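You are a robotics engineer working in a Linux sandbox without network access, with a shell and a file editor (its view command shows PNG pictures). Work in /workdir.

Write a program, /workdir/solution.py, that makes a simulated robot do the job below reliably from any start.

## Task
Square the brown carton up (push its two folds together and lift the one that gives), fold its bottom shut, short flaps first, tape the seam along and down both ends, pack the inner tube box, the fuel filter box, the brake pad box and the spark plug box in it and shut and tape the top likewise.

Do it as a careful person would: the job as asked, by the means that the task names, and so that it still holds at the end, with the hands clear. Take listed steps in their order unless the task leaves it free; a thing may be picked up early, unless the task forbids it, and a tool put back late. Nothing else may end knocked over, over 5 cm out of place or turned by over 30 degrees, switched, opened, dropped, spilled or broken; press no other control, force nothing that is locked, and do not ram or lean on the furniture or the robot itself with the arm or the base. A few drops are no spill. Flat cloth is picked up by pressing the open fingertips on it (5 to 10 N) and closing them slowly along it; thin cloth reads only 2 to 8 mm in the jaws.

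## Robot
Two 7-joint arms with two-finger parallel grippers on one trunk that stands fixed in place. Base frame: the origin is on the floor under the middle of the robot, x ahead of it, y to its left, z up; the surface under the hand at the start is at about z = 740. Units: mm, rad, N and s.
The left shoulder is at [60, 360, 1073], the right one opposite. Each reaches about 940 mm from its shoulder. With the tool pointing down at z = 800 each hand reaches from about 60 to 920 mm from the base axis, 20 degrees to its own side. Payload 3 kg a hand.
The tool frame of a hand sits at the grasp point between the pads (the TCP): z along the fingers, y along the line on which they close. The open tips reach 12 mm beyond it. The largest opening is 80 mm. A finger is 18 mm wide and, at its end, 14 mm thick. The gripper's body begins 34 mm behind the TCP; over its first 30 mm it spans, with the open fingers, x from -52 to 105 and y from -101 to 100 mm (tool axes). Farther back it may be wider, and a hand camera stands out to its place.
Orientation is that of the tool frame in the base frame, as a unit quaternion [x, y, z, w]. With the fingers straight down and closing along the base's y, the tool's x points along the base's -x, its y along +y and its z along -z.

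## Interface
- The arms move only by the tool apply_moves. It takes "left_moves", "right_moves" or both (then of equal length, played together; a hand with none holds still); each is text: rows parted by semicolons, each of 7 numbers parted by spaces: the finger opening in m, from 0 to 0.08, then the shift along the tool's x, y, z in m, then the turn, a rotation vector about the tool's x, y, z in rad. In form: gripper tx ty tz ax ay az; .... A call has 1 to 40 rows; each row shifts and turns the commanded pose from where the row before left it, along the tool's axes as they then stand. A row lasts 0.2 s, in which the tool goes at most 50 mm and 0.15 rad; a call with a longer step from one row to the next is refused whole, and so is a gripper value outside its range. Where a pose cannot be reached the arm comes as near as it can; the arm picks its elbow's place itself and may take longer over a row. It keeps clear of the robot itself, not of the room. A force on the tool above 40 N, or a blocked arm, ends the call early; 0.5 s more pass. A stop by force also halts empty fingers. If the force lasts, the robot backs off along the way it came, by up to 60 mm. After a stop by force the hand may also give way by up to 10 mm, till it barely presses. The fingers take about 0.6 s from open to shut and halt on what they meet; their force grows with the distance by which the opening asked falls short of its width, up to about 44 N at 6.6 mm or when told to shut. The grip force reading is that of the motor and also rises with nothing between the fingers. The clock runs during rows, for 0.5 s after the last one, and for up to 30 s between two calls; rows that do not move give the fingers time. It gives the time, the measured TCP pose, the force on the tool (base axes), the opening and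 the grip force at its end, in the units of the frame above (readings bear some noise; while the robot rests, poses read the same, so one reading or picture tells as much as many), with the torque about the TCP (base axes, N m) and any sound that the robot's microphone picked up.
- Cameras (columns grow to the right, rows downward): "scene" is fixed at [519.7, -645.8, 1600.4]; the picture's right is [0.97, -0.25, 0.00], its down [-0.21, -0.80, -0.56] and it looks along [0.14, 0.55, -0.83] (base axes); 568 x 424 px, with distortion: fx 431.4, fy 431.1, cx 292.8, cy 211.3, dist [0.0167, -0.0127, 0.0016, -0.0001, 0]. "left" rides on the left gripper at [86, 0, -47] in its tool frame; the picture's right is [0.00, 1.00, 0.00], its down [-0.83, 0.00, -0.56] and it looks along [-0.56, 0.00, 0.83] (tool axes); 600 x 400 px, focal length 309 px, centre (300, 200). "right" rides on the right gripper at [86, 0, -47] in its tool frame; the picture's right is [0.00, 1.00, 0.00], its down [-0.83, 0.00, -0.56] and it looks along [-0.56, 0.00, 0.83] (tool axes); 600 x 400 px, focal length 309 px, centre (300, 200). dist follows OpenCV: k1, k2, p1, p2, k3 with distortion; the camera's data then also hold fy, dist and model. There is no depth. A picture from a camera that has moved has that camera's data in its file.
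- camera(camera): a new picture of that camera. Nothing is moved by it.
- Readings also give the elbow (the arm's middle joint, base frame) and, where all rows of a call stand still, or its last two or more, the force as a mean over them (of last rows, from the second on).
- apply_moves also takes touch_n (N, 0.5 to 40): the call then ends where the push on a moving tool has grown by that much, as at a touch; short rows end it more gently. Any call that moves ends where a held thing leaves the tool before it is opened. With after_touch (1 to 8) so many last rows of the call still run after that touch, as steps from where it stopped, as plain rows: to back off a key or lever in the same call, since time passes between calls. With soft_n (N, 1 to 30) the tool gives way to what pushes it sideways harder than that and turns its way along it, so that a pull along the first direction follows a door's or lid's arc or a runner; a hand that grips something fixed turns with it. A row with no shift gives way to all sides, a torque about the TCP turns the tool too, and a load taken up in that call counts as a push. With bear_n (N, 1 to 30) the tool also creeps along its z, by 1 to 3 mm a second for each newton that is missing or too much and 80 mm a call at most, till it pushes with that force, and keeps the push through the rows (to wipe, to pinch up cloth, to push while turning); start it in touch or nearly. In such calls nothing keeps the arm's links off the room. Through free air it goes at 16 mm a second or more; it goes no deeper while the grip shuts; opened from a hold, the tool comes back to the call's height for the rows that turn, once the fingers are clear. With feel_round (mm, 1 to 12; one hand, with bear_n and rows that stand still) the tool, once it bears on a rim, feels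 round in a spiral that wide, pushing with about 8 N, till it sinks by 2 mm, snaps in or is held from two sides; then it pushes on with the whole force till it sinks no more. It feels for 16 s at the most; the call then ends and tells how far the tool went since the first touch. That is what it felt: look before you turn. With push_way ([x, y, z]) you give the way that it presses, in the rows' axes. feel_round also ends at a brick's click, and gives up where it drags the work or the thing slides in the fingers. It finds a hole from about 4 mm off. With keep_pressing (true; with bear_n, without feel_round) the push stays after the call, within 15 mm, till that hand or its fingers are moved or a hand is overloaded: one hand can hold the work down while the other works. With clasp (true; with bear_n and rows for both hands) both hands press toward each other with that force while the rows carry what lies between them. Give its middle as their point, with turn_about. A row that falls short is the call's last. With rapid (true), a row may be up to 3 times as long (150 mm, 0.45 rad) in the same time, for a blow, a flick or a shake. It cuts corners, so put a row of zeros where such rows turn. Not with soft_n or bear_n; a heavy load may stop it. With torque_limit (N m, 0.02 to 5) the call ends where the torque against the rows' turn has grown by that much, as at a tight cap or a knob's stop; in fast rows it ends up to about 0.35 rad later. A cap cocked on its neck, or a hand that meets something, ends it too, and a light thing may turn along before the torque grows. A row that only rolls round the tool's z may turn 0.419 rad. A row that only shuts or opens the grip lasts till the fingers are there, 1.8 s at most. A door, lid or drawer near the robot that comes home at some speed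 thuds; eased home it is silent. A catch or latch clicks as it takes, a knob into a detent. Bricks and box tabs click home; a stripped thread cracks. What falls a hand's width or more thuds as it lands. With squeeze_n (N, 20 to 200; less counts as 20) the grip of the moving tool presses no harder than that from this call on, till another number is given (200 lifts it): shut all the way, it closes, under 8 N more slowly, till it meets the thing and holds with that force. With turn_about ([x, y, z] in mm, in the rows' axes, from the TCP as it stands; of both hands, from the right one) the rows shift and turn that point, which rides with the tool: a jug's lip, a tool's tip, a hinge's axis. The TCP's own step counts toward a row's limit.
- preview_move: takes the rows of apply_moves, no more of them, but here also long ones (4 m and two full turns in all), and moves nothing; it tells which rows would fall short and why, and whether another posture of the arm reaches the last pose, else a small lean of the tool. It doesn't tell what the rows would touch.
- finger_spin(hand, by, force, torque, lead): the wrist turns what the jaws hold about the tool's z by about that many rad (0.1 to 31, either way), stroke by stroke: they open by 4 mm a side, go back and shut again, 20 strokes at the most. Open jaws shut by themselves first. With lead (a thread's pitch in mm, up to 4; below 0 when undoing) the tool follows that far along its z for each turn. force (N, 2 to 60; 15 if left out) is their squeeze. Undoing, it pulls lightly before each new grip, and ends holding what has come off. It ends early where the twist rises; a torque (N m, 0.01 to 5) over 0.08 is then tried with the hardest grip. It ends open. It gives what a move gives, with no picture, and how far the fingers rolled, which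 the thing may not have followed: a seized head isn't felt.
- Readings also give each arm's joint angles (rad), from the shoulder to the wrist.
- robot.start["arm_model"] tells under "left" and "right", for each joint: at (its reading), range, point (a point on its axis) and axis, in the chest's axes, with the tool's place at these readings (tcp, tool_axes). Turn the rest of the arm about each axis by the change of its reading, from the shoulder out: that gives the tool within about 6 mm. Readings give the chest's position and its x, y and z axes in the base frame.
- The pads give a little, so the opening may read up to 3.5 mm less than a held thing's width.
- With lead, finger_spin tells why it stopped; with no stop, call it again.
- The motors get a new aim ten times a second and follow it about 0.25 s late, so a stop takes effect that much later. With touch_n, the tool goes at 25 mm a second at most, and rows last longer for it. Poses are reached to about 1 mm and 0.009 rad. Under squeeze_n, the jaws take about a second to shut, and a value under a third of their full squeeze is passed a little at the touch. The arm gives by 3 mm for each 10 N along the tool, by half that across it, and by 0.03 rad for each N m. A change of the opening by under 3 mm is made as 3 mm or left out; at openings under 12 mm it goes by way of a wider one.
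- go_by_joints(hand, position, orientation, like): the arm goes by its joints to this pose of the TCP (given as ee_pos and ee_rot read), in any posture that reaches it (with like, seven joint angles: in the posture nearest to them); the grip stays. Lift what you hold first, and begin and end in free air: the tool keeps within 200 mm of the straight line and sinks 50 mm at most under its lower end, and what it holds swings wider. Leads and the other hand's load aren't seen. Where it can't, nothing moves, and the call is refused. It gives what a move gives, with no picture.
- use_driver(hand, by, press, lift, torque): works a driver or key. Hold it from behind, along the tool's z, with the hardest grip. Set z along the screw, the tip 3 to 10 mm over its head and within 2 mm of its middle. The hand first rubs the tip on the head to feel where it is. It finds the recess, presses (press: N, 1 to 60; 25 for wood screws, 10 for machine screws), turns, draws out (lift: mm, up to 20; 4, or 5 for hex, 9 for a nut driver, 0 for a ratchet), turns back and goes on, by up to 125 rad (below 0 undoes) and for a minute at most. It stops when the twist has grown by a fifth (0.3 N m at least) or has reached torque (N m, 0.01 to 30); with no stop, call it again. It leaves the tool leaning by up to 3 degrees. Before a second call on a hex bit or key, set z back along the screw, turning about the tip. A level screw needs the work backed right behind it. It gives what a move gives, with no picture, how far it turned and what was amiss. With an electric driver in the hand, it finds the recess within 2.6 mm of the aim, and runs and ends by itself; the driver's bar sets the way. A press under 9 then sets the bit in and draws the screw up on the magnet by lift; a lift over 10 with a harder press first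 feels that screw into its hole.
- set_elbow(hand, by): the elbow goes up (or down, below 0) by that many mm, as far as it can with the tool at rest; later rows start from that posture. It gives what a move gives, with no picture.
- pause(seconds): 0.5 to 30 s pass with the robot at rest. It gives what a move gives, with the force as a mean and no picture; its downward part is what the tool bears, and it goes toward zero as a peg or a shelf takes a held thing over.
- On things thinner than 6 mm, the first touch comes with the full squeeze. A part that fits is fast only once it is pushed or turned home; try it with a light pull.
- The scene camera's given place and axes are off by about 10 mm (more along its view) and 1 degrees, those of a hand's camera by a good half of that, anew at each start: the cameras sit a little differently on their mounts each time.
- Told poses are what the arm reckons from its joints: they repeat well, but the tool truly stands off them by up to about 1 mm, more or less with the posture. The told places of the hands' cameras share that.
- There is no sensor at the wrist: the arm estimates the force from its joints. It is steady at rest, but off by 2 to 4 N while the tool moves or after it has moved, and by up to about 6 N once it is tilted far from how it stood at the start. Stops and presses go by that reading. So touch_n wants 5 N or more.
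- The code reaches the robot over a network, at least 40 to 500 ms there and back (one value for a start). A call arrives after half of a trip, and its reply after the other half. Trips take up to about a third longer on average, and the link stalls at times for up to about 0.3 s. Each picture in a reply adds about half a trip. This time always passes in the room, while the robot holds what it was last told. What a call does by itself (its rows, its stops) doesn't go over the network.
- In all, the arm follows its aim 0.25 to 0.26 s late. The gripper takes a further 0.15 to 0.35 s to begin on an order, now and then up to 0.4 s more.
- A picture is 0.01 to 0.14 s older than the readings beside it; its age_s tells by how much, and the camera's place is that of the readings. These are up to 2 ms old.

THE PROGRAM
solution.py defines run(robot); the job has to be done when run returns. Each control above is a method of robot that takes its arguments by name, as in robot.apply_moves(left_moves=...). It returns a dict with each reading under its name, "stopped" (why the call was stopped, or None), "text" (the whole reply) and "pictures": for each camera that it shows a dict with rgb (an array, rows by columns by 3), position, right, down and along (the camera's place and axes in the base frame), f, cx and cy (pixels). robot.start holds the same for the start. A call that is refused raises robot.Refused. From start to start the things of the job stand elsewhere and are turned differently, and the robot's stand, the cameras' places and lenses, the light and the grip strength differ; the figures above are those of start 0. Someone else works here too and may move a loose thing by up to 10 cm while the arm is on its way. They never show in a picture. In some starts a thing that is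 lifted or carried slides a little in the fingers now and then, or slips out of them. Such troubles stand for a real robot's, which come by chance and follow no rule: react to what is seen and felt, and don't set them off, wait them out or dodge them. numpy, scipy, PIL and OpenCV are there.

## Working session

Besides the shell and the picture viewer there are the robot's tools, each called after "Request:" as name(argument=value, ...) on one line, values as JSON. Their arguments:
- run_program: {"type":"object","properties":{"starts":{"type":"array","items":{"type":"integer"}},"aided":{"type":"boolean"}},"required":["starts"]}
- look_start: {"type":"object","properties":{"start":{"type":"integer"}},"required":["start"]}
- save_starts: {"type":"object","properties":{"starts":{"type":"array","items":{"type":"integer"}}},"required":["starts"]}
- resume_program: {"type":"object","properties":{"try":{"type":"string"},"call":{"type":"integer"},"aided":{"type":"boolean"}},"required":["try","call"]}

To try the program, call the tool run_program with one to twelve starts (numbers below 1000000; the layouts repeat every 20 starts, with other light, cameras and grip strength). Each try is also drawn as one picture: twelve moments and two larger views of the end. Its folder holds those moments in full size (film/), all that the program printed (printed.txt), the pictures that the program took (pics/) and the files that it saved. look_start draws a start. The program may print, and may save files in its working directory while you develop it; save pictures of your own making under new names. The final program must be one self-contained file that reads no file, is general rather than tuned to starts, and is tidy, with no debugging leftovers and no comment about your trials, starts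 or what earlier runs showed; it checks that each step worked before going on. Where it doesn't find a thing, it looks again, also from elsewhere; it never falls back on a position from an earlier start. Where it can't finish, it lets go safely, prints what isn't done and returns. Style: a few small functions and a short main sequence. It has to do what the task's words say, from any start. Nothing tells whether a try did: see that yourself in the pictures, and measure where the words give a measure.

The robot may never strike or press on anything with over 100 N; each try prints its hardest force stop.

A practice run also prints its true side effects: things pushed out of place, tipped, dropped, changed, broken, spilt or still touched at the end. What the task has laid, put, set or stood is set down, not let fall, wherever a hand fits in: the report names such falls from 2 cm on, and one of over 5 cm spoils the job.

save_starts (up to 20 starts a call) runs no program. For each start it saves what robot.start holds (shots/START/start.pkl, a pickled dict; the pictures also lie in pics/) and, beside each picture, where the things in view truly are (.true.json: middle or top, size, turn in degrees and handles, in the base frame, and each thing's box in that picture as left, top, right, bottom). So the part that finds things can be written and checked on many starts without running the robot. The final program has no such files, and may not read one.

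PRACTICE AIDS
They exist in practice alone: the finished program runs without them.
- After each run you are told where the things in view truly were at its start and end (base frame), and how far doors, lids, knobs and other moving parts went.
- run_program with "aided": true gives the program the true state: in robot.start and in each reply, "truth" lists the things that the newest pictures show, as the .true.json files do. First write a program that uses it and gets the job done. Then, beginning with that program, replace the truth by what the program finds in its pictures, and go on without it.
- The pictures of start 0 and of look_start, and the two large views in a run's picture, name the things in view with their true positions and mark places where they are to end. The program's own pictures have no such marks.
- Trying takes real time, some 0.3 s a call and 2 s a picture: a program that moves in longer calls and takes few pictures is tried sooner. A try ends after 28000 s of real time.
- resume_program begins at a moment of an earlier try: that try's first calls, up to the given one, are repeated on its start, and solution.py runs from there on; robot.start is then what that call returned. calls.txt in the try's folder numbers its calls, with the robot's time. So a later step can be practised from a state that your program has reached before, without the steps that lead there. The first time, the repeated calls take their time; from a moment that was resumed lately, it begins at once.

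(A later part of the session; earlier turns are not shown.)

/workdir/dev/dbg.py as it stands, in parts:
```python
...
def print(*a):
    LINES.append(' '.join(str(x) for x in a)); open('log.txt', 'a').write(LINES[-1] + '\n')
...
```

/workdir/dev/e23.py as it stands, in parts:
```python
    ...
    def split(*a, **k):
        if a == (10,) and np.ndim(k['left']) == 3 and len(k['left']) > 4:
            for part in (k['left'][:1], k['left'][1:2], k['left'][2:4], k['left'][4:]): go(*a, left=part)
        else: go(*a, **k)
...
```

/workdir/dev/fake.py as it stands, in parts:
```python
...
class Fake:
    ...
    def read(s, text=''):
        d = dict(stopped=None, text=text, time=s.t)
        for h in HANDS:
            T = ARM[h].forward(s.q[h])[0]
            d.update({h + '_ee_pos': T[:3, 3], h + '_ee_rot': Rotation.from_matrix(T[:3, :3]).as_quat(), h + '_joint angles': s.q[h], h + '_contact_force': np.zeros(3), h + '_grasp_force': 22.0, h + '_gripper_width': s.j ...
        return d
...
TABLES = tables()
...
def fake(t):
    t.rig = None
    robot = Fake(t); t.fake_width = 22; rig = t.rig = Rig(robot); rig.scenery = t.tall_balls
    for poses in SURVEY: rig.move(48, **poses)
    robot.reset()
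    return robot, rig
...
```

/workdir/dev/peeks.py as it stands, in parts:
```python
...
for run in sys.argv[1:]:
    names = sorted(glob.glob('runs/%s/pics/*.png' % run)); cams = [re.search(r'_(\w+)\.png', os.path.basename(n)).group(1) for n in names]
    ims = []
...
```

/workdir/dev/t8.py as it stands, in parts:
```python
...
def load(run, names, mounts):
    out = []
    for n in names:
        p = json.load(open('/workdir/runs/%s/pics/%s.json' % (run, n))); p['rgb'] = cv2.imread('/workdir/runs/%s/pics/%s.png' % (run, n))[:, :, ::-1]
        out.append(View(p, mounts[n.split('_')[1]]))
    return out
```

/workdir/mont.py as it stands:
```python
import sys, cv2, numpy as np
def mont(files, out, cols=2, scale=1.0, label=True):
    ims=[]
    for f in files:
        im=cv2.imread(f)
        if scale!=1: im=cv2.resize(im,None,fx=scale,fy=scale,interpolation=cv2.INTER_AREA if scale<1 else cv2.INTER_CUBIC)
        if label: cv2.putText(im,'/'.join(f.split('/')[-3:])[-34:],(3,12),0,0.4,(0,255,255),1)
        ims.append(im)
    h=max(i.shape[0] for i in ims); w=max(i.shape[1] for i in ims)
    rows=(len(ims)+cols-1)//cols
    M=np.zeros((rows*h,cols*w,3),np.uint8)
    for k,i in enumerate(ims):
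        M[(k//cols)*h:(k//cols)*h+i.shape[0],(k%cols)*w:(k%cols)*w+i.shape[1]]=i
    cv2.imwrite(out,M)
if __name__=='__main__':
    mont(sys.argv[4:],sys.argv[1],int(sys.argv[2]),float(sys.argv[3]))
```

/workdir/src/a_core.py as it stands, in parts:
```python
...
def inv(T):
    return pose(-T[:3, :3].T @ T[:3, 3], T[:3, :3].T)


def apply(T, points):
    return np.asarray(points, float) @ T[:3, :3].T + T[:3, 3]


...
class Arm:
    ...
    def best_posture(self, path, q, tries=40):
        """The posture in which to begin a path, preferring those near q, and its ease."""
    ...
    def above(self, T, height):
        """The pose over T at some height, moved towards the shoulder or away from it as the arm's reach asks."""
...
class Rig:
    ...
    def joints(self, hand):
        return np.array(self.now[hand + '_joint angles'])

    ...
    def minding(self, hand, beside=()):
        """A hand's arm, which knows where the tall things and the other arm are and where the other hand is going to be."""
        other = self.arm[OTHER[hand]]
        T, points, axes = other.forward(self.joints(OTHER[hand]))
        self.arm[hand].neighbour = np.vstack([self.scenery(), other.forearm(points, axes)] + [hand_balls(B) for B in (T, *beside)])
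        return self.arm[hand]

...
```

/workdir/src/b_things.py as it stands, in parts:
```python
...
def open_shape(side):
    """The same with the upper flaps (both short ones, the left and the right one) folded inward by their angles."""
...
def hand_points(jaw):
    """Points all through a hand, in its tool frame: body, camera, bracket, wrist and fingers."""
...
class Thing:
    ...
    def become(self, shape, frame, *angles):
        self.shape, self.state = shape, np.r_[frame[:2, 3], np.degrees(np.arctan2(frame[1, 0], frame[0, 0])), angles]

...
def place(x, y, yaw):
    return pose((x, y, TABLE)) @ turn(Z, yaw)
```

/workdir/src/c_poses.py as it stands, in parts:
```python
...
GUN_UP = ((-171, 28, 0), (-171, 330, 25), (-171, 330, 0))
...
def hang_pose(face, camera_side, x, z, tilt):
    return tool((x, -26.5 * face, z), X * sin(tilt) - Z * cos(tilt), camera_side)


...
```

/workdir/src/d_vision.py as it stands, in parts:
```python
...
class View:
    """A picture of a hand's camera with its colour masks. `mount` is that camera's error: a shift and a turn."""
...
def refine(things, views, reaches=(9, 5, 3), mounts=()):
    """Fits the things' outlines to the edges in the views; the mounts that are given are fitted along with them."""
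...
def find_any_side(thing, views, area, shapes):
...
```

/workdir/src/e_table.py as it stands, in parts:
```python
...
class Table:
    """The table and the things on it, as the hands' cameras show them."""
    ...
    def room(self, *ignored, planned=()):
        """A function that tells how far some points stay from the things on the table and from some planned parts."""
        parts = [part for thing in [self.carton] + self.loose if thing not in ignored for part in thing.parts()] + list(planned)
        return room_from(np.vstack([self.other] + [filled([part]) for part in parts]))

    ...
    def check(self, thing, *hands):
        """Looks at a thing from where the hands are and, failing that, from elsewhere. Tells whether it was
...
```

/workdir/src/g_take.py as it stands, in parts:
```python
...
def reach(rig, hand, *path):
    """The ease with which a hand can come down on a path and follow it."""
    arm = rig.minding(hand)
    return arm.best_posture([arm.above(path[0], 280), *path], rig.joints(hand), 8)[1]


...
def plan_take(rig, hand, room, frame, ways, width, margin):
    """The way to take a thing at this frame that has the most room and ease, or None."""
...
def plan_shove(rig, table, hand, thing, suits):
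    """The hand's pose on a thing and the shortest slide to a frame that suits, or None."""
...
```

View /workdir/runs/130_start401/film.png

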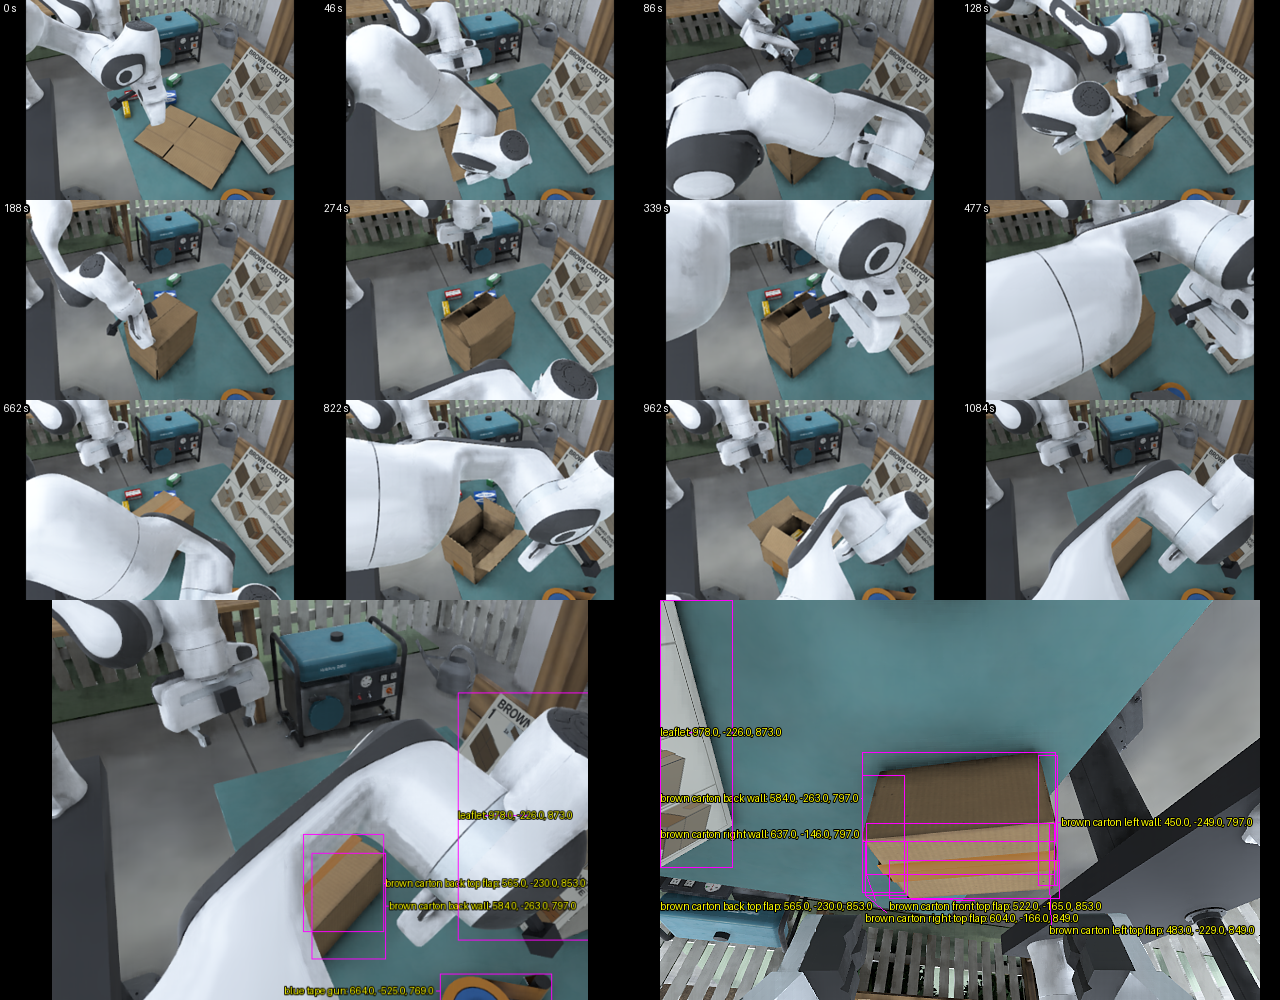

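```bash
cd /workdir/runs/130_start401 && sed -n '95,300p' calls.txt | cut -c1-110 | awk '{printf "%s | ", $0} NR%2==0 {print ""}' | sed 's/  */ /g' | head -110; ls pics | grep png | tr '\n' ' '
```

```text
95 201.5 s apply_moves | 96 203.8 s apply_moves | 
97 206.8 s apply_moves | 98 207.0 s camera | 
99 207.3 s camera | 100 211.1 s apply_moves | 
101 214.8 s apply_moves | 102 215.0 s camera | 
103 215.2 s camera | 104 224.6 s apply_moves | 
105 224.8 s camera | 106 228.6 s apply_moves | 
107 246.4 s apply_moves | 108 246.6 s camera | 
109 248.4 s apply_moves | 110 250.8 s apply_moves | 
111 254.8 s apply_moves | 112 256.1 s apply_moves | 
113 256.3 s camera | 114 260.5 s apply_moves | 
115 260.7 s camera | 116 262.5 s apply_moves | 
117 264.9 s apply_moves | 118 268.6 s apply_moves | 
119 269.9 s apply_moves | 120 270.1 s camera | 
121 274.4 s apply_moves | 122 274.6 s camera | 
123 276.4 s apply_moves | 124 278.8 s apply_moves | 
125 282.5 s apply_moves | 126 283.8 s apply_moves | 
127 283.9 s camera | 128 288.9 s apply_moves | 
129 289.0 s camera | 130 290.8 s apply_moves | 
131 293.2 s apply_moves | 132 296.9 s apply_moves | 
133 298.3 s apply_moves | 134 298.6 s camera | 
135 302.7 s apply_moves | 136 302.9 s camera | 
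137 304.7 s apply_moves | 138 307.1 s apply_moves | 
139 310.8 s apply_moves | 140 312.8 s apply_moves | 
141 313.0 s camera | 142 317.1 s apply_moves | 
143 317.4 s camera | 144 319.2 s apply_moves | 
145 321.6 s apply_moves | 146 325.3 s apply_moves | 
147 326.6 s apply_moves | 148 326.8 s camera | 
149 328.4 s apply_moves | 150 329.3 s apply_moves | 
151 333.0 s apply_moves | 152 334.9 s apply_moves | 
153 335.0 s camera | 154 335.3 s camera | 
155 339.1 s apply_moves | 156 342.8 s apply_moves | 
157 343.0 s camera | 158 343.3 s camera | 
159 353.5 s apply_moves | 160 353.6 s camera | 
161 357.4 s apply_moves | 162 372.8 s apply_moves | 
163 372.9 s camera | 164 374.8 s apply_moves | 
165 377.1 s apply_moves | 166 380.9 s apply_moves | 
167 382.2 s apply_moves | 168 382.4 s camera | 
169 386.5 s apply_moves | 170 386.7 s camera | 
171 388.5 s apply_moves | 172 390.9 s apply_moves | 
173 394.6 s apply_moves | 174 395.9 s apply_moves | 
175 396.1 s camera | 176 400.5 s apply_moves | 
177 400.7 s camera | 178 402.5 s apply_moves | 
179 404.9 s apply_moves | 180 408.5 s apply_moves | 
181 409.8 s apply_moves | 182 410.0 s camera | 
183 414.3 s apply_moves | 184 414.5 s camera | 
185 416.3 s apply_moves | 186 418.6 s apply_moves | 
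187 422.3 s apply_moves | 188 423.6 s apply_moves | 
189 423.8 s camera | 190 428.1 s apply_moves | 
191 428.3 s camera | 192 430.1 s apply_moves | 
193 432.4 s apply_moves | 194 436.1 s apply_moves | 
195 437.4 s apply_moves | 196 437.6 s camera | 
197 442.0 s apply_moves | 198 442.2 s camera | 
199 444.0 s apply_moves | 200 446.4 s apply_moves | 
201 450.1 s apply_moves | 202 451.4 s apply_moves | 
203 451.6 s camera | 204 453.2 s apply_moves | 
205 454.1 s apply_moves | 206 457.8 s apply_moves | 
207 459.5 s apply_moves | 208 459.7 s camera | 
209 460.0 s camera | 210 463.8 s apply_moves | 
211 467.5 s apply_moves | 212 467.7 s camera | 
213 467.9 s camera | 214 477.4 s apply_moves | 
215 477.6 s camera | 216 481.4 s apply_moves | 
217 493.7 s apply_moves | 218 493.9 s camera | 
219 495.2 s apply_moves | 220 497.3 s apply_moves | 
221 499.2 s apply_moves | 222 504.4 s apply_moves | 
223 508.1 s apply_moves | 224 516.2 s apply_moves | 
225 517.5 s apply_moves | 226 518.8 s apply_moves | 
227 518.9 s camera | 228 521.8 s apply_moves | 
229 526.7 s go_by_joints | 230 528.6 s apply_moves | 
231 528.8 s camera | 232 530.0 s apply_moves | 
233 532.1 s apply_moves | 234 533.9 s apply_moves | 
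235 535.9 s apply_moves | 236 538.8 s apply_moves | 
237 539.8 s apply_moves | 238 542.1 s apply_moves | 
239 543.4 s apply_moves | 240 544.7 s apply_moves | 
241 544.9 s camera | 242 547.3 s apply_moves | 
243 551.1 s apply_moves | 244 551.3 s camera | 
245 551.6 s camera | 246 555.0 s apply_moves | 
247 556.7 s apply_moves | 248 557.8 s apply_moves | 
249 562.1 s apply_moves | 250 563.2 s apply_moves | 
251 564.6 s apply_moves | 252 571.3 s apply_moves | 
253 574.2 s apply_moves | 254 577.5 s apply_moves | 
255 578.6 s apply_moves | 256 583.3 s apply_moves | 
257 584.6 s apply_moves | 258 587.3 s apply_moves | 
259 587.5 s camera | 260 592.7 s apply_moves | 
261 593.0 s camera | 262 594.2 s apply_moves | 
263 596.2 s apply_moves | 264 598.2 s apply_moves | 
265 600.1 s apply_moves | 266 602.7 s apply_moves | 
267 604.9 s go_by_joints | 268 607.1 s go_by_joints | 
269 608.6 s apply_moves | 270 610.4 s apply_moves | 
271 612.1 s apply_moves | 272 619.6 s apply_moves | 
273 623.6 s apply_moves | 274 625.3 s apply_moves | 
275 631.4 s apply_moves | 276 633.7 s apply_moves | 
277 635.4 s apply_moves | 278 636.6 s apply_moves | 
279 638.7 s apply_moves | 280 645.2 s apply_moves | 
281 646.8 s apply_moves | 282 651.9 s apply_moves | 
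283 653.0 s apply_moves | 284 655.2 s apply_moves | 
285 656.5 s apply_moves | 286 657.8 s apply_moves | 
287 658.1 s camera | 288 662.1 s apply_moves | 
289 666.0 s apply_moves | 290 666.2 s camera | 
291 666.5 s camera | 292 668.0 s apply_moves | 
293 669.9 s go_by_joints | 294 671.4 s apply_moves | 
295 673.7 s apply_moves | 296 675.0 s apply_moves | 
297 679.1 s apply_moves | 298 680.4 s apply_moves | 
299 682.8 s apply_moves | 300 685.1 s apply_moves | 
000_left.png 000_right.png 000_scene.png 002_left.png 003_right.png 006_left.png 007_right.png 009_left.png 010_right.png 014_left.png 015_right.png 031_left.png 032_right.png 057_left.png 058_right.png 068_left.png 069_right.png 079_left.png 080_right.png 107_right.png 109_right.png 123_left.png 124_right.png 128_left.png 129_right.png 132_right.png 136_right.png 141_right.png 144_right.png 149_right.png 152_right.png 157_right.png 160_right.png 165_right.png 167_right.png 173_right.png 175_right.png 181_right.png 186_left.png 187_right.png 191_left.png 192_right.png 194_right.png 198_right.png 204_right.png 206_right.png 211_right.png 214_right.png 219_right.png 221_right.png 227_right.png 229_right.png 234_right.png 236_right.png 242_right.png 247_left.png 248_right.png 251_left.png 252_right.png 255_right.png 258_right.png 268_right.png 272_right.png 283_right.png 286_left.png 287_right.png 302_right.png 305_right.png 332_right.png 336_left.png 337_right.png 347_left.png 348_right.png 357_left.png 358_right.png 366_left.png 367_right.png 383_left.png 384_right.png 400_left.png 401_right.png 413_left.png 414_right.png 416_left.png 421_right.png 426_left.png 428_left.png 433_right.png 439_left.png 441_left.png 446_right.png 451_left.png 455_left.png 461_right.png 468_left.png 471_left.png 472_right.png 482_left.png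 483_right.png 504_right.png 506_right.png 531_right.png 538_left.png 539_right.png 
```

```bash
cd /workdir && R=runs/130_start401/pics; python3 mont.py v/a.png 3 0.7 $R/123_left.png $R/124_right.png $R/129_right.png $R/132_right.png $R/136_right.png $R/141_right.png $R/144_right.png $R/198_right.png $R/255_right.png $R/258_right.png $R/268_right.png $R/272_right.png
```

```text
(no output)
```

View /workdir/v/a.png

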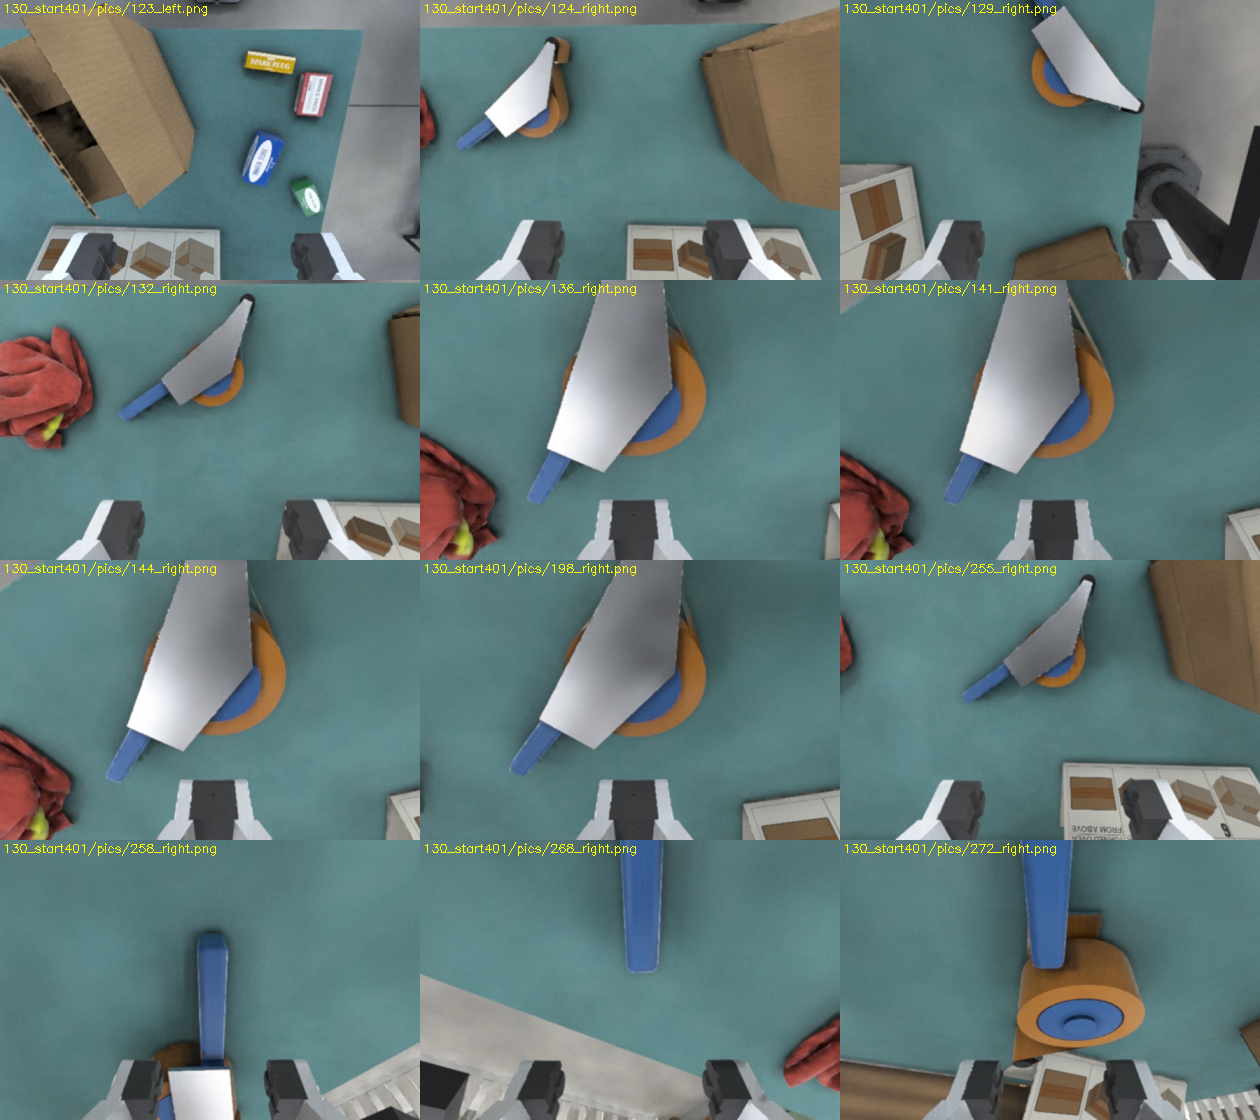

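```bash
cd /workdir && cat dev/t7.py | head -90; cat runs/130_start401/pics/136_right.json
```

```text
# t7.py q|v layouts...: the whole job on the kinematic stand-in
exec(open('/workdir/dev/fake.py').read())
import sys, copy
VERBOSE = sys.argv[1] == 'v'
def is_inside(rig, table, hand, box):
    table.look_from({hand: peer_pose(table.carton.frame, min((1, -1), key=lambda e: gap(peer_pose(table.carton.frame, e), rig.aim[hand])[1]))}, 262); table.loose.remove(box); table.packed.append(box)
    print('       ', box.name, apply(inv(table.carton.frame), box.frame[:3, 3])[:2], box.parts()[0][:, 2].min() - TABLE) if VERBOSE else 0
    return True
_shove = shove
def shove(rig, table, hand, thing, *a):
    b = thing.state.copy(); ok = _shove(rig, table, hand, thing, *a); print('     shove', thing.name.split()[0], (thing.state - b)[:2].astype(int)) if ok else 0; return ok
_carry = carry_aside
def carry_aside(rig, table, thing, *a):
    b = thing.state.copy(); table.fake_width = thing.size[1]; ok = _carry(rig, table, thing, *a); print('     carry', thing.name.split()[0], thing.state.astype(int)) if ok else 0; return ok
_drag = drag
def drag(rig, table, there): b = table.carton.state.copy(); _drag(rig, table, there); print('     drag', table.carton.state - b)
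def tape(rig, t, side):
    t.fake_width = 22; step(crease_short_flaps, rig, t, side); step(fold_long_flaps, rig, t, side); step(hold_shut, rig, t, side, 2); t.home = t.gun.frame; step(take_gun, rig, t, ignore=(t.gun,))
    step(tape_seam, rig, t, side, ignore=(t.gun,)); rig.move(left=pose(60 * t.carton.frame[:3, 1] + 90 * Z) @ rig.aim['left']); step(bring_gun_home, rig, t, side == 'top', ignore=(t.gun,)); t.inspect()
def job(n, t):
    robot, rig = fake(t); t0 = time.time(); print('layout', n)
    step(make_room, rig, t, ignore=t.loose); print('spot', t.spot[:2, 3].astype(int), '%.0fs' % (time.time() - t0)); step(square_up, rig, t)
    step(flip, rig, t, 'stand', t.stand('bottom'), open_shape('bottom'), 0, 0, 0, 0); step(spread_flaps, rig, t, 'bottom')
    t.carton.state[:3] += (3, 5, 4); tape(rig, t, 'bottom')
    t.carton.become(shut_shape('bottom', 2), t.stand('bottom') @ shift(10, 12) @ turn(Z, 11))
    step(straighten, rig, t, 'bottom', t.stand('taped'), 15)
    step(flip, rig, t, 'tip', t.spot, lying_shape(59), 0)
    step(flip, rig, t, 'right', t.stand('top'), open_shape('top'), 0, 0, 0, 0); step(spread_flaps, rig, t, 'top'); t.carton.state[:3] += (-2, -3, -3)
    for box in t.boxes:
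        t.fake_width = box.size[1]; step(pack_box, rig, t, box, ignore=(box,))
    t.inspect(); tape(rig, t, 'top'); print('   cpu %.0f' % (time.time() - t0)) if VERBOSE else 0
for n in map(int, sys.argv[2:]): job(n, TABLES[n])
{"position": [497.6, -571.0, 941.5], "right": [0.4305, 0.9025, 0.0057], "down": [0.747, -0.3598, 0.5591], "along": [0.5067, -0.2364, -0.829], "f": 308.9, "cx": 300.0, "cy": 200.0, "age_s": 0.091}
```

```bash
cd /workdir && cat dev/fake.py | cut -c1-220
```

```text
# kinematic stand-in for the robot: reach, arm-to-arm clearance and room per step
__name__ = 'x'; exec(open('/workdir/dev/t4.py').read())
class Fake:
    class Refused(Exception): pass
    def __init__(s, table):
        s.q = {h: Q0[h].copy() for h in HANDS}; s.cmd = {h: ARM[h].forward(s.q[h])[0] for h in HANDS}; s.jaw = dict(left=80, right=80)
        s.t, s.calls, s.table, s.ignore, s.extra = 0, 0, table, (), {}; s.reset(); s.start = dict(S0, **s.read())
    def reset(s): s.ease, s.near, s.room, s.hops, s.roomf = (9, ''), (999,), (99, ''), 0, None
    def read(s, text=''):
        d = dict(stopped=None, text=text, time=s.t)
        for h in HANDS:
            T = ARM[h].forward(s.q[h])[0]
            d.update({h + '_ee_pos': T[:3, 3], h + '_ee_rot': Rotation.from_matrix(T[:3, :3]).as_quat(), h + '_joint angles': s.q[h], h + '_contact_force': np.zeros(3), h + '_grasp_force': 22.0, h + '_gripper_width': s.j
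        return d
    def note(s, hands):
        if s.roomf is None: s.roomf = room_without(s.table, s.ignore)
        for h in hands:
            s.ease = min(s.ease, (round(float(ARM[h].ease(s.q[h])), 2), h[0] + str(s.calls)))
            P = apply(ARM[h].forward(s.q[h])[0], np.vstack([hand_points(s.jaw[h] or s.table.fake_width)] + s.extra.get(h, [])))
            s.room = min(s.room, (round(s.roomf(P)), h[0] + str(s.calls)))
        s.near = min([s.near] + [a + (s.calls,) for a in apart(s.q['left'], s.q['right']) if a[0] < 5 or a[1:] != ('hand', 'hand')])
    def apply_moves(s, **a):
        rows = {h: [np.array(r.split(), float) for r in a[h + '_moves'].split(';')] for h in HANDS if h + '_moves' in a}; text = ''; s.calls += 1
        for k in range(len(next(iter(rows.values())))):
            for h, R in rows.items():
                r = R[k]; assert np.linalg.norm(r[1:4]) <= 0.05 and np.linalg.norm(r[4:]) <= 0.15
                s.jaw[h] = r[0] * 1000; s.cmd[h] = s.cmd[h] @ pose(r[1:4] * 1000, rot(r[4:])); q = ARM[h].solve(s.cmd[h], s.q[h], 15)
                if q is None: text = 'out of reach ' + h
                else: s.q[h] = q
            s.t += 0.2
            if k % 2 or k == len(R) - 1: s.note(rows)
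        if text:
            print('      !! call %d %s' % (s.calls, text))
            for h in rows: s.cmd[h] = ARM[h].forward(s.q[h])[0]
        s.t += 0.8
        return s.read(text)
    def go_by_joints(s, hand, position, like, orientation):
        q0, s.calls = s.q[hand], s.calls + 1; s.hops += 1
        tree = cKDTree(np.vstack([filled(s.table.carton.parts()), s.table.other])); worst = 999; z0 = min(ARM[hand].forward(q0)[0][2, 3], position[2]); sink = 0
        for k in np.linspace(0, 1, 13)[1:]:
            s.q[hand] = q0 + k * (np.array(like) - q0); s.note([hand]); T = ARM[hand].forward(s.q[hand])[0]; P = hand_points(80)[::3]; sink = max(sink, z0 - T[2, 3])
            if s.jaw[hand] == 0 and s.table.fake_width == 22 and hand == 'right': P = np.vstack([P, apply(inv(GUN_GRIP), np.vstack(gun_shape()()))])
            worst = min(worst, tree.query(apply(T, P))[0].min())
        if worst < 45: print('   SWING %s call %d clear %d sink %d' % (hand, s.calls, worst, sink))
        s.cmd[hand] = ARM[hand].forward(s.q[hand])[0]; s.t += 4
        return s.read()
    def pause(s, seconds): s.t += seconds; return s.read()
    def report(s, tag):
        bad = s.ease[0] < 0.05 or (s.near[0] < (5 if s.near[1:3] == ("hand", "hand") else 15)) or s.room[0] < 4
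        if bad or VERBOSE: print('  %s %-26s t=%3.0f ease %s near %s room %s hops %d' % ('!!' if bad else '  ', tag, s.t, s.ease, s.near, s.room, s.hops))
        s.reset()
def room_without(t, ignore):
    keep = t.loose; t.loose = [x for x in keep if x not in ignore]; f = t.room(t.carton); t.loose = keep; return f
VERBOSE = True; Rig.heard = lambda s, x: x == 'rip'
TABLES = tables()
Table.look = lambda self, *h: []
agreement = lambda thing, views: 1.0
Table.track = lambda self, thing, views: True
def fake(t):
    t.rig = None
    robot = Fake(t); t.fake_width = 22; rig = t.rig = Rig(robot); rig.scenery = t.tall_balls
    for poses in SURVEY: rig.move(48, **poses)
    robot.reset()
    return robot, rig
def step(f, rig, table, *a, ignore=()):
    rig.robot.ignore = ignore; rig.robot.roomf = None
    try: f(rig, table, *a)
    except (Trouble, Failure) as why: print('  TROUBLE', why)
    rig.robot.report(next(k for k, v in globals().items() if v is f) + ' ' + ' '.join(str(getattr(x, 'name', x)) for x in a[:1] if not isinstance(x, (np.ndarray, bool))))
```

```bash
cd /workdir && cat > dev/t20.py <<'E'
exec(open('/workdir/dev/fake.py').read().replace("Table.look = lambda", "_agree = agreement; Table.look = lambda"))
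import json, glob
from PIL import Image
def view(f):
    d = json.load(open(f.replace('.png', '.json'))); d['rgb'] = np.array(Image.open(f).convert('RGB')); return View({k: np.array(v) for k, v in d.items()}, np.zeros(6))
R = '/workdir/runs/130_start401/pics/'
t = TABLES[1]; robot, rig = fake(t); fake_ag = agreement; agreement = _agree
t.carton.become(open_shape('bottom'), place(550, -201, 22), 0, 58, 45, 45); g = t.gun; t.home = g.frame
print(find_any_side(g, [view(R + n + '_right.png') for n in ('124', '129', '132')], t.area, g.sides), g.state, g.sides.index(g.shape))
ways = [[hang_pose(-1, camera, *point) for point in GUN_UP] for camera in (X, -X)]
for n in '136 141 144 149 152 157 160 165 167 173 175 181 198 204 206 211 214 219 221 227 229 234 236 242'.split():
    refine([g], [view(R + n + '_right.png')], (14, 8, 4, 3)); room = t.room(g)
    print(n, g.state, [(round(room(apply(g.frame @ w[0], hand_points(44))), 0), round(reach(rig, 'right', *(g.frame @ T for T in w)), 2)) for w in ways], end=' ')
    if n in ('136', '160', '198', '221'):
        p = plan_shove(rig, t, 'right', g, lambda frame: plan_take(rig, 'right', room, frame, ways, 22, 12)); print(p and (p[1], apply(inv(g.frame), p[0][:3, 3]), p[0][:3, 2]), end='')
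    print()
E
timeout 500 python3 dev/t20.py 2>&1 | tail -30
```

```text
0.9581749049429658 [ 573.64 -602.34  124.11] 1
136 [ 572.01 -603.1   124.22] [(25.0, -9.0), (25.0, -9.0)] (array([-17.5 ,  30.31,   0.  ]), array([ 0. ,  0. , 63.5]), array([ 0.,  0., -1.]))
141 [ 561.83 -589.17  123.95] [(25.0, -9.0), (25.0, -9.0)] 
144 [ 561.88 -588.99  123.87] [(25.0, -9.0), (25.0, -9.0)] 
149 [ 567.36 -578.66  125.  ] [(25.0, -9.0), (25.0, -9.0)] 
152 [ 569.24 -577.41  124.02] [(25.0, -9.0), (25.0, -9.0)] 
157 [ 575.82 -566.89  124.08] [(25.0, -9.0), (25.0, -9.0)] 
160 [ 575.64 -567.04  124.06] [(25.0, -9.0), (25.0, -9.0)] (array([ 0., 20.,  0.]), array([ 0. ,  0. , 63.5]), array([ 0.,  0., -1.]))
165 [ 582.92 -553.88  124.16] [(25.0, -9.0), (25.0, -9.0)] 
167 [ 581.65 -553.28  124.07] [(25.0, -9.0), (25.0, -9.0)] 
173 [ 589.92 -543.81  124.17] [(25.0, -9.0), (25.0, -9.0)] 
175 [ 589.32 -543.32  124.13] [(25.0, -9.0), (25.0, -9.0)] 
181 [ 595.15 -528.36  124.35] [(25.0, -9.0), (25.0, -9.0)] 
198 [ 595.41 -528.55  124.34] [(25.0, -9.0), (25.0, -9.0)] (array([ 5.18, 19.32,  0.  ]), array([ 0. ,  0. , 63.5]), array([ 0.,  0., -1.]))
204 [ 602.77 -516.67  124.41] [(25.0, -9.0), (25.0, -9.0)] 
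206 [ 602.52 -516.72  124.28] [(25.0, -9.0), (25.0, -9.0)] 
211 [ 607.12 -507.76  125.53] [(25.0, -9.0), (25.0, -9.0)] 
214 [ 609.62 -506.    124.3 ] [(25.0, -9.0), (25.0, -9.0)] 
219 [ 617.45 -493.7   124.52] [(25.0, -9.0), (25.0, -9.0)] 
221 [ 617.41 -493.6   124.4 ] [(25.0, -9.0), (25.0, -9.0)] (array([ 0., 20.,  0.]), array([ 0. ,  0. , 63.5]), array([ 0.,  0., -1.]))
227 [ 624.95 -481.06  124.56] [(25.0, -9.0), (25.0, -9.0)] 
229 [ 624.37 -481.12  124.28] [(25.0, -9.0), (25.0, -9.0)] 
234 [ 631.06 -469.49  124.59] [(25.0, -9.0), (25.0, -9.0)] 
236 [ 631.01 -469.17  124.55] [(25.0, -9.0), (25.0, -9.0)] 
242 [ 632.42 -457.38  124.37] [(25.0, -9.0), (25.0, -9.0)] 
```

```bash
cd /workdir && cat > dev/t21.py <<'E'
exec(open('/workdir/dev/fake.py').read())
t = TABLES[1]; robot, rig = fake(t)
t.carton.become(open_shape('bottom'), place(550, -201, 22), 0, 58, 45, 45); g = t.gun; t.home = g.frame
ways = [[hang_pose(-1, camera, *point) for point in GUN_UP] for camera in (X, -X)]
arm = rig.minding('right')
for st in ((572, -603, 124), (555, -573, 124), (575.6, -567, 124), (575.6, -547, 124), (595.4, -528.5, 124.3), (632, -457, 124)):
    F = place(*st)
    for w in ways:
        path = [F @ T for T in w]; out = []
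        for tries in (8, 40, 150):
            t0 = time.time(); q, e = arm.best_posture([arm.above(path[0], 280), *path], rig.joints('right'), tries); out.append('%d: %.2f' % (tries, e))
        print(st, out, None if q is None else np.round(q, 2).tolist(), path[0][:3, 3], '%.1fs' % (time.time() - t0))
E
timeout 500 python3 dev/t21.py 2>&1 | tail -30
```

```text
(572, -603, 124) ['8: -9.00', '40: -9.00', '150: -9.00'] [-0.29, 0.58, -0.41, 1.42, 0.24, 1.19, 0.25] [ 645.65 -759.58  768.  ] 0.3s
(572, -603, 124) ['8: -9.00', '40: -9.00', '150: -9.00'] [-0.48, 0.55, -0.16, 1.42, 0.09, 1.17, -2.81] [ 645.65 -759.58  768.  ] 0.3s
(555, -573, 124) ['8: 0.13', '40: 0.13', '150: 0.13'] [-0.65, 0.44, 0.09, 1.59, -0.04, 1.11, 0.43] [ 628.65 -729.58  768.  ] 0.3s
(555, -573, 124) ['8: 0.13', '40: 0.13', '150: 0.13'] [-0.44, 0.45, -0.16, 1.59, 0.08, 1.11, -2.79] [ 628.65 -729.58  768.  ] 0.3s
(575.6, -567, 124) ['8: -9.00', '40: -9.00', '150: -9.00'] [-0.45, 0.49, -0.13, 1.51, 0.07, 1.14, 0.39] [ 649.25 -723.58  768.  ] 0.3s
(575.6, -567, 124) ['8: -9.00', '40: -9.00', '150: -9.00'] [-0.44, 0.49, -0.14, 1.51, 0.08, 1.14, -2.76] [ 649.25 -723.58  768.  ] 0.3s
(575.6, -547, 124) ['8: 0.09', '40: 0.09', '150: 0.09'] [-0.43, 0.46, -0.12, 1.57, 0.06, 1.12, 0.41] [ 649.25 -703.58  768.  ] 0.3s
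(575.6, -547, 124) ['8: 0.09', '40: 0.09', '150: 0.09'] [-0.41, 0.46, -0.14, 1.57, 0.07, 1.12, -2.73] [ 649.25 -703.58  768.  ] 0.3s
(595.4, -528.5, 124.3) ['8: -9.00', '40: -9.00', '150: -9.00'] [-0.39, 0.49, -0.12, 1.52, 0.06, 1.14, 0.45] [ 669.87 -684.7   768.  ] 0.3s
(595.4, -528.5, 124.3) ['8: -9.00', '40: -9.00', '150: -9.00'] [-0.39, 0.49, -0.12, 1.52, 0.06, 1.14, -2.69] [ 669.87 -684.7   768.  ] 0.2s
(632, -457, 124) ['8: -0.02', '40: -0.03', '150: -0.03'] [-0.34, 0.49, -0.05, 1.51, 0.02, 1.14, 0.59] [ 705.65 -613.58  768.  ] 0.3s
(632, -457, 124) ['8: -0.03', '40: -0.03', '150: -0.03'] [-0.32, 0.49, -0.07, 1.51, 0.04, 1.14, -2.56] [ 705.65 -613.58  768.  ] 0.2s
```

```bash
cd /workdir && cat > dev/check.py <<'E'
# check.py run_dirs...: per try: bottom taped (L), packed (peer), end (L, R)
import sys, glob, json, numpy as np, cv2
rows = []
for R in sys.argv[1:]:
    P = sorted(glob.glob(R + '/pics/*.png'), key=lambda f: int(f.split('/')[-1].split('_')[0])); D = {f: json.load(open(f[:-4] + '.json')) for f in P}
    st = lambda h: [f for f in P if f.endswith(h + '.png') and abs(D[f]['position'][2] - 1096) < 25 and abs(D[f]['along'][2] + 0.67) < 0.06]
    def orange(f):
        im = cv2.imread(f).astype(float); l = np.log(im + 8); return ((l[..., 2] - l[..., 0]) > 0.95)[60:330, 150:450].mean()
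    def inside(f):
        p = D[f]['position']; return np.hypot(p[0] - 550, p[1] + 200) < 130 and abs(p[2] - 1027) < 30
    peers = [f for f in P if inside(f)]; L, Rr = st('left'), st('right')
    first = P.index(peers[0]) if peers else len(P)
    early = [f for f in L if P.index(f) < first]
    pick = [max(early, key=orange) if early else P[0], peers[-1] if peers else P[0], L[-1], Rr[-1]]
    ims = []
    for f in pick:
        im = cv2.resize(cv2.imread(f)[0:340, 90:510], None, fx=0.72, fy=0.72, interpolation=cv2.INTER_AREA); cv2.putText(im, R[-3:] + ' ' + f.split('/')[-1][:-4], (2, 12), 0, 0.45, (0, 255, 255)); ims.append(im)
    rows.append(np.hstack(ims))
cv2.imwrite('/workdir/v/a.png', np.vstack(rows))
E
python3 - <<'E'
import glob, json
for f in sorted(glob.glob('/workdir/runs/130_start405/pics/*.json'))[-30:]:
    d = json.load(open(f)); print(f[-14:-5], [round(v) for v in d['position']], round(d['along'][2], 2), end=' | ')
E
```

```text
158_right [668, -526, 1055] -0.66 | /172_left [432, 122, 1055] -0.67 | 173_right [667, -527, 1057] -0.67 | /193_left [432, 122, 1055] -0.66 | 194_right [668, -526, 1056] -0.67 | /211_left [432, 122, 1055] -0.67 | 212_right [667, -526, 1056] -0.67 | /224_left [432, 122, 1057] -0.67 | 225_right [667, -526, 1055] -0.66 | /227_left [625, 120, 955] -0.98 | 233_right [667, -526, 1056] -0.67 | /238_left [587, -186, 1068] -0.95 | /242_left [494, 198, 966] -1.0 | 248_right [667, -526, 1056] -0.66 | /255_left [587, -181, 1069] -0.94 | /258_left [495, 107, 908] -0.83 | 263_right [668, -525, 1057] -0.67 | /268_left [584, -182, 1070] -0.95 | /270_left [665, 223, 952] -1.0 | 276_right [668, -526, 1055] -0.67 | /281_left [582, -180, 1071] -0.95 | /284_left [433, 123, 1055] -0.67 | 285_right [667, -526, 1055] -0.66 | /296_left [431, 120, 1055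] -0.67 | 297_right [667, -525, 1057] -0.67 | 319_right [666, -526, 1055] -0.66 | 321_right [383, -554, 889] -0.63 | 349_right [398, -488, 889] -0.62 | /352_left [432, 123, 1057] -0.67 | 353_right [667, -526, 1056] -0.67 | 
```

```bash
cd /workdir && sed -i 's/- 1096) < 25/- 1056) < 15/; s/abs(p\[2\] - 1027) < 30/abs(p[2] - 1069) < 8 and D[f]["along"][2] < -0.9/' dev/check.py && python3 dev/check.py runs/130_start40[0-5]
```

```text
(no output)
```

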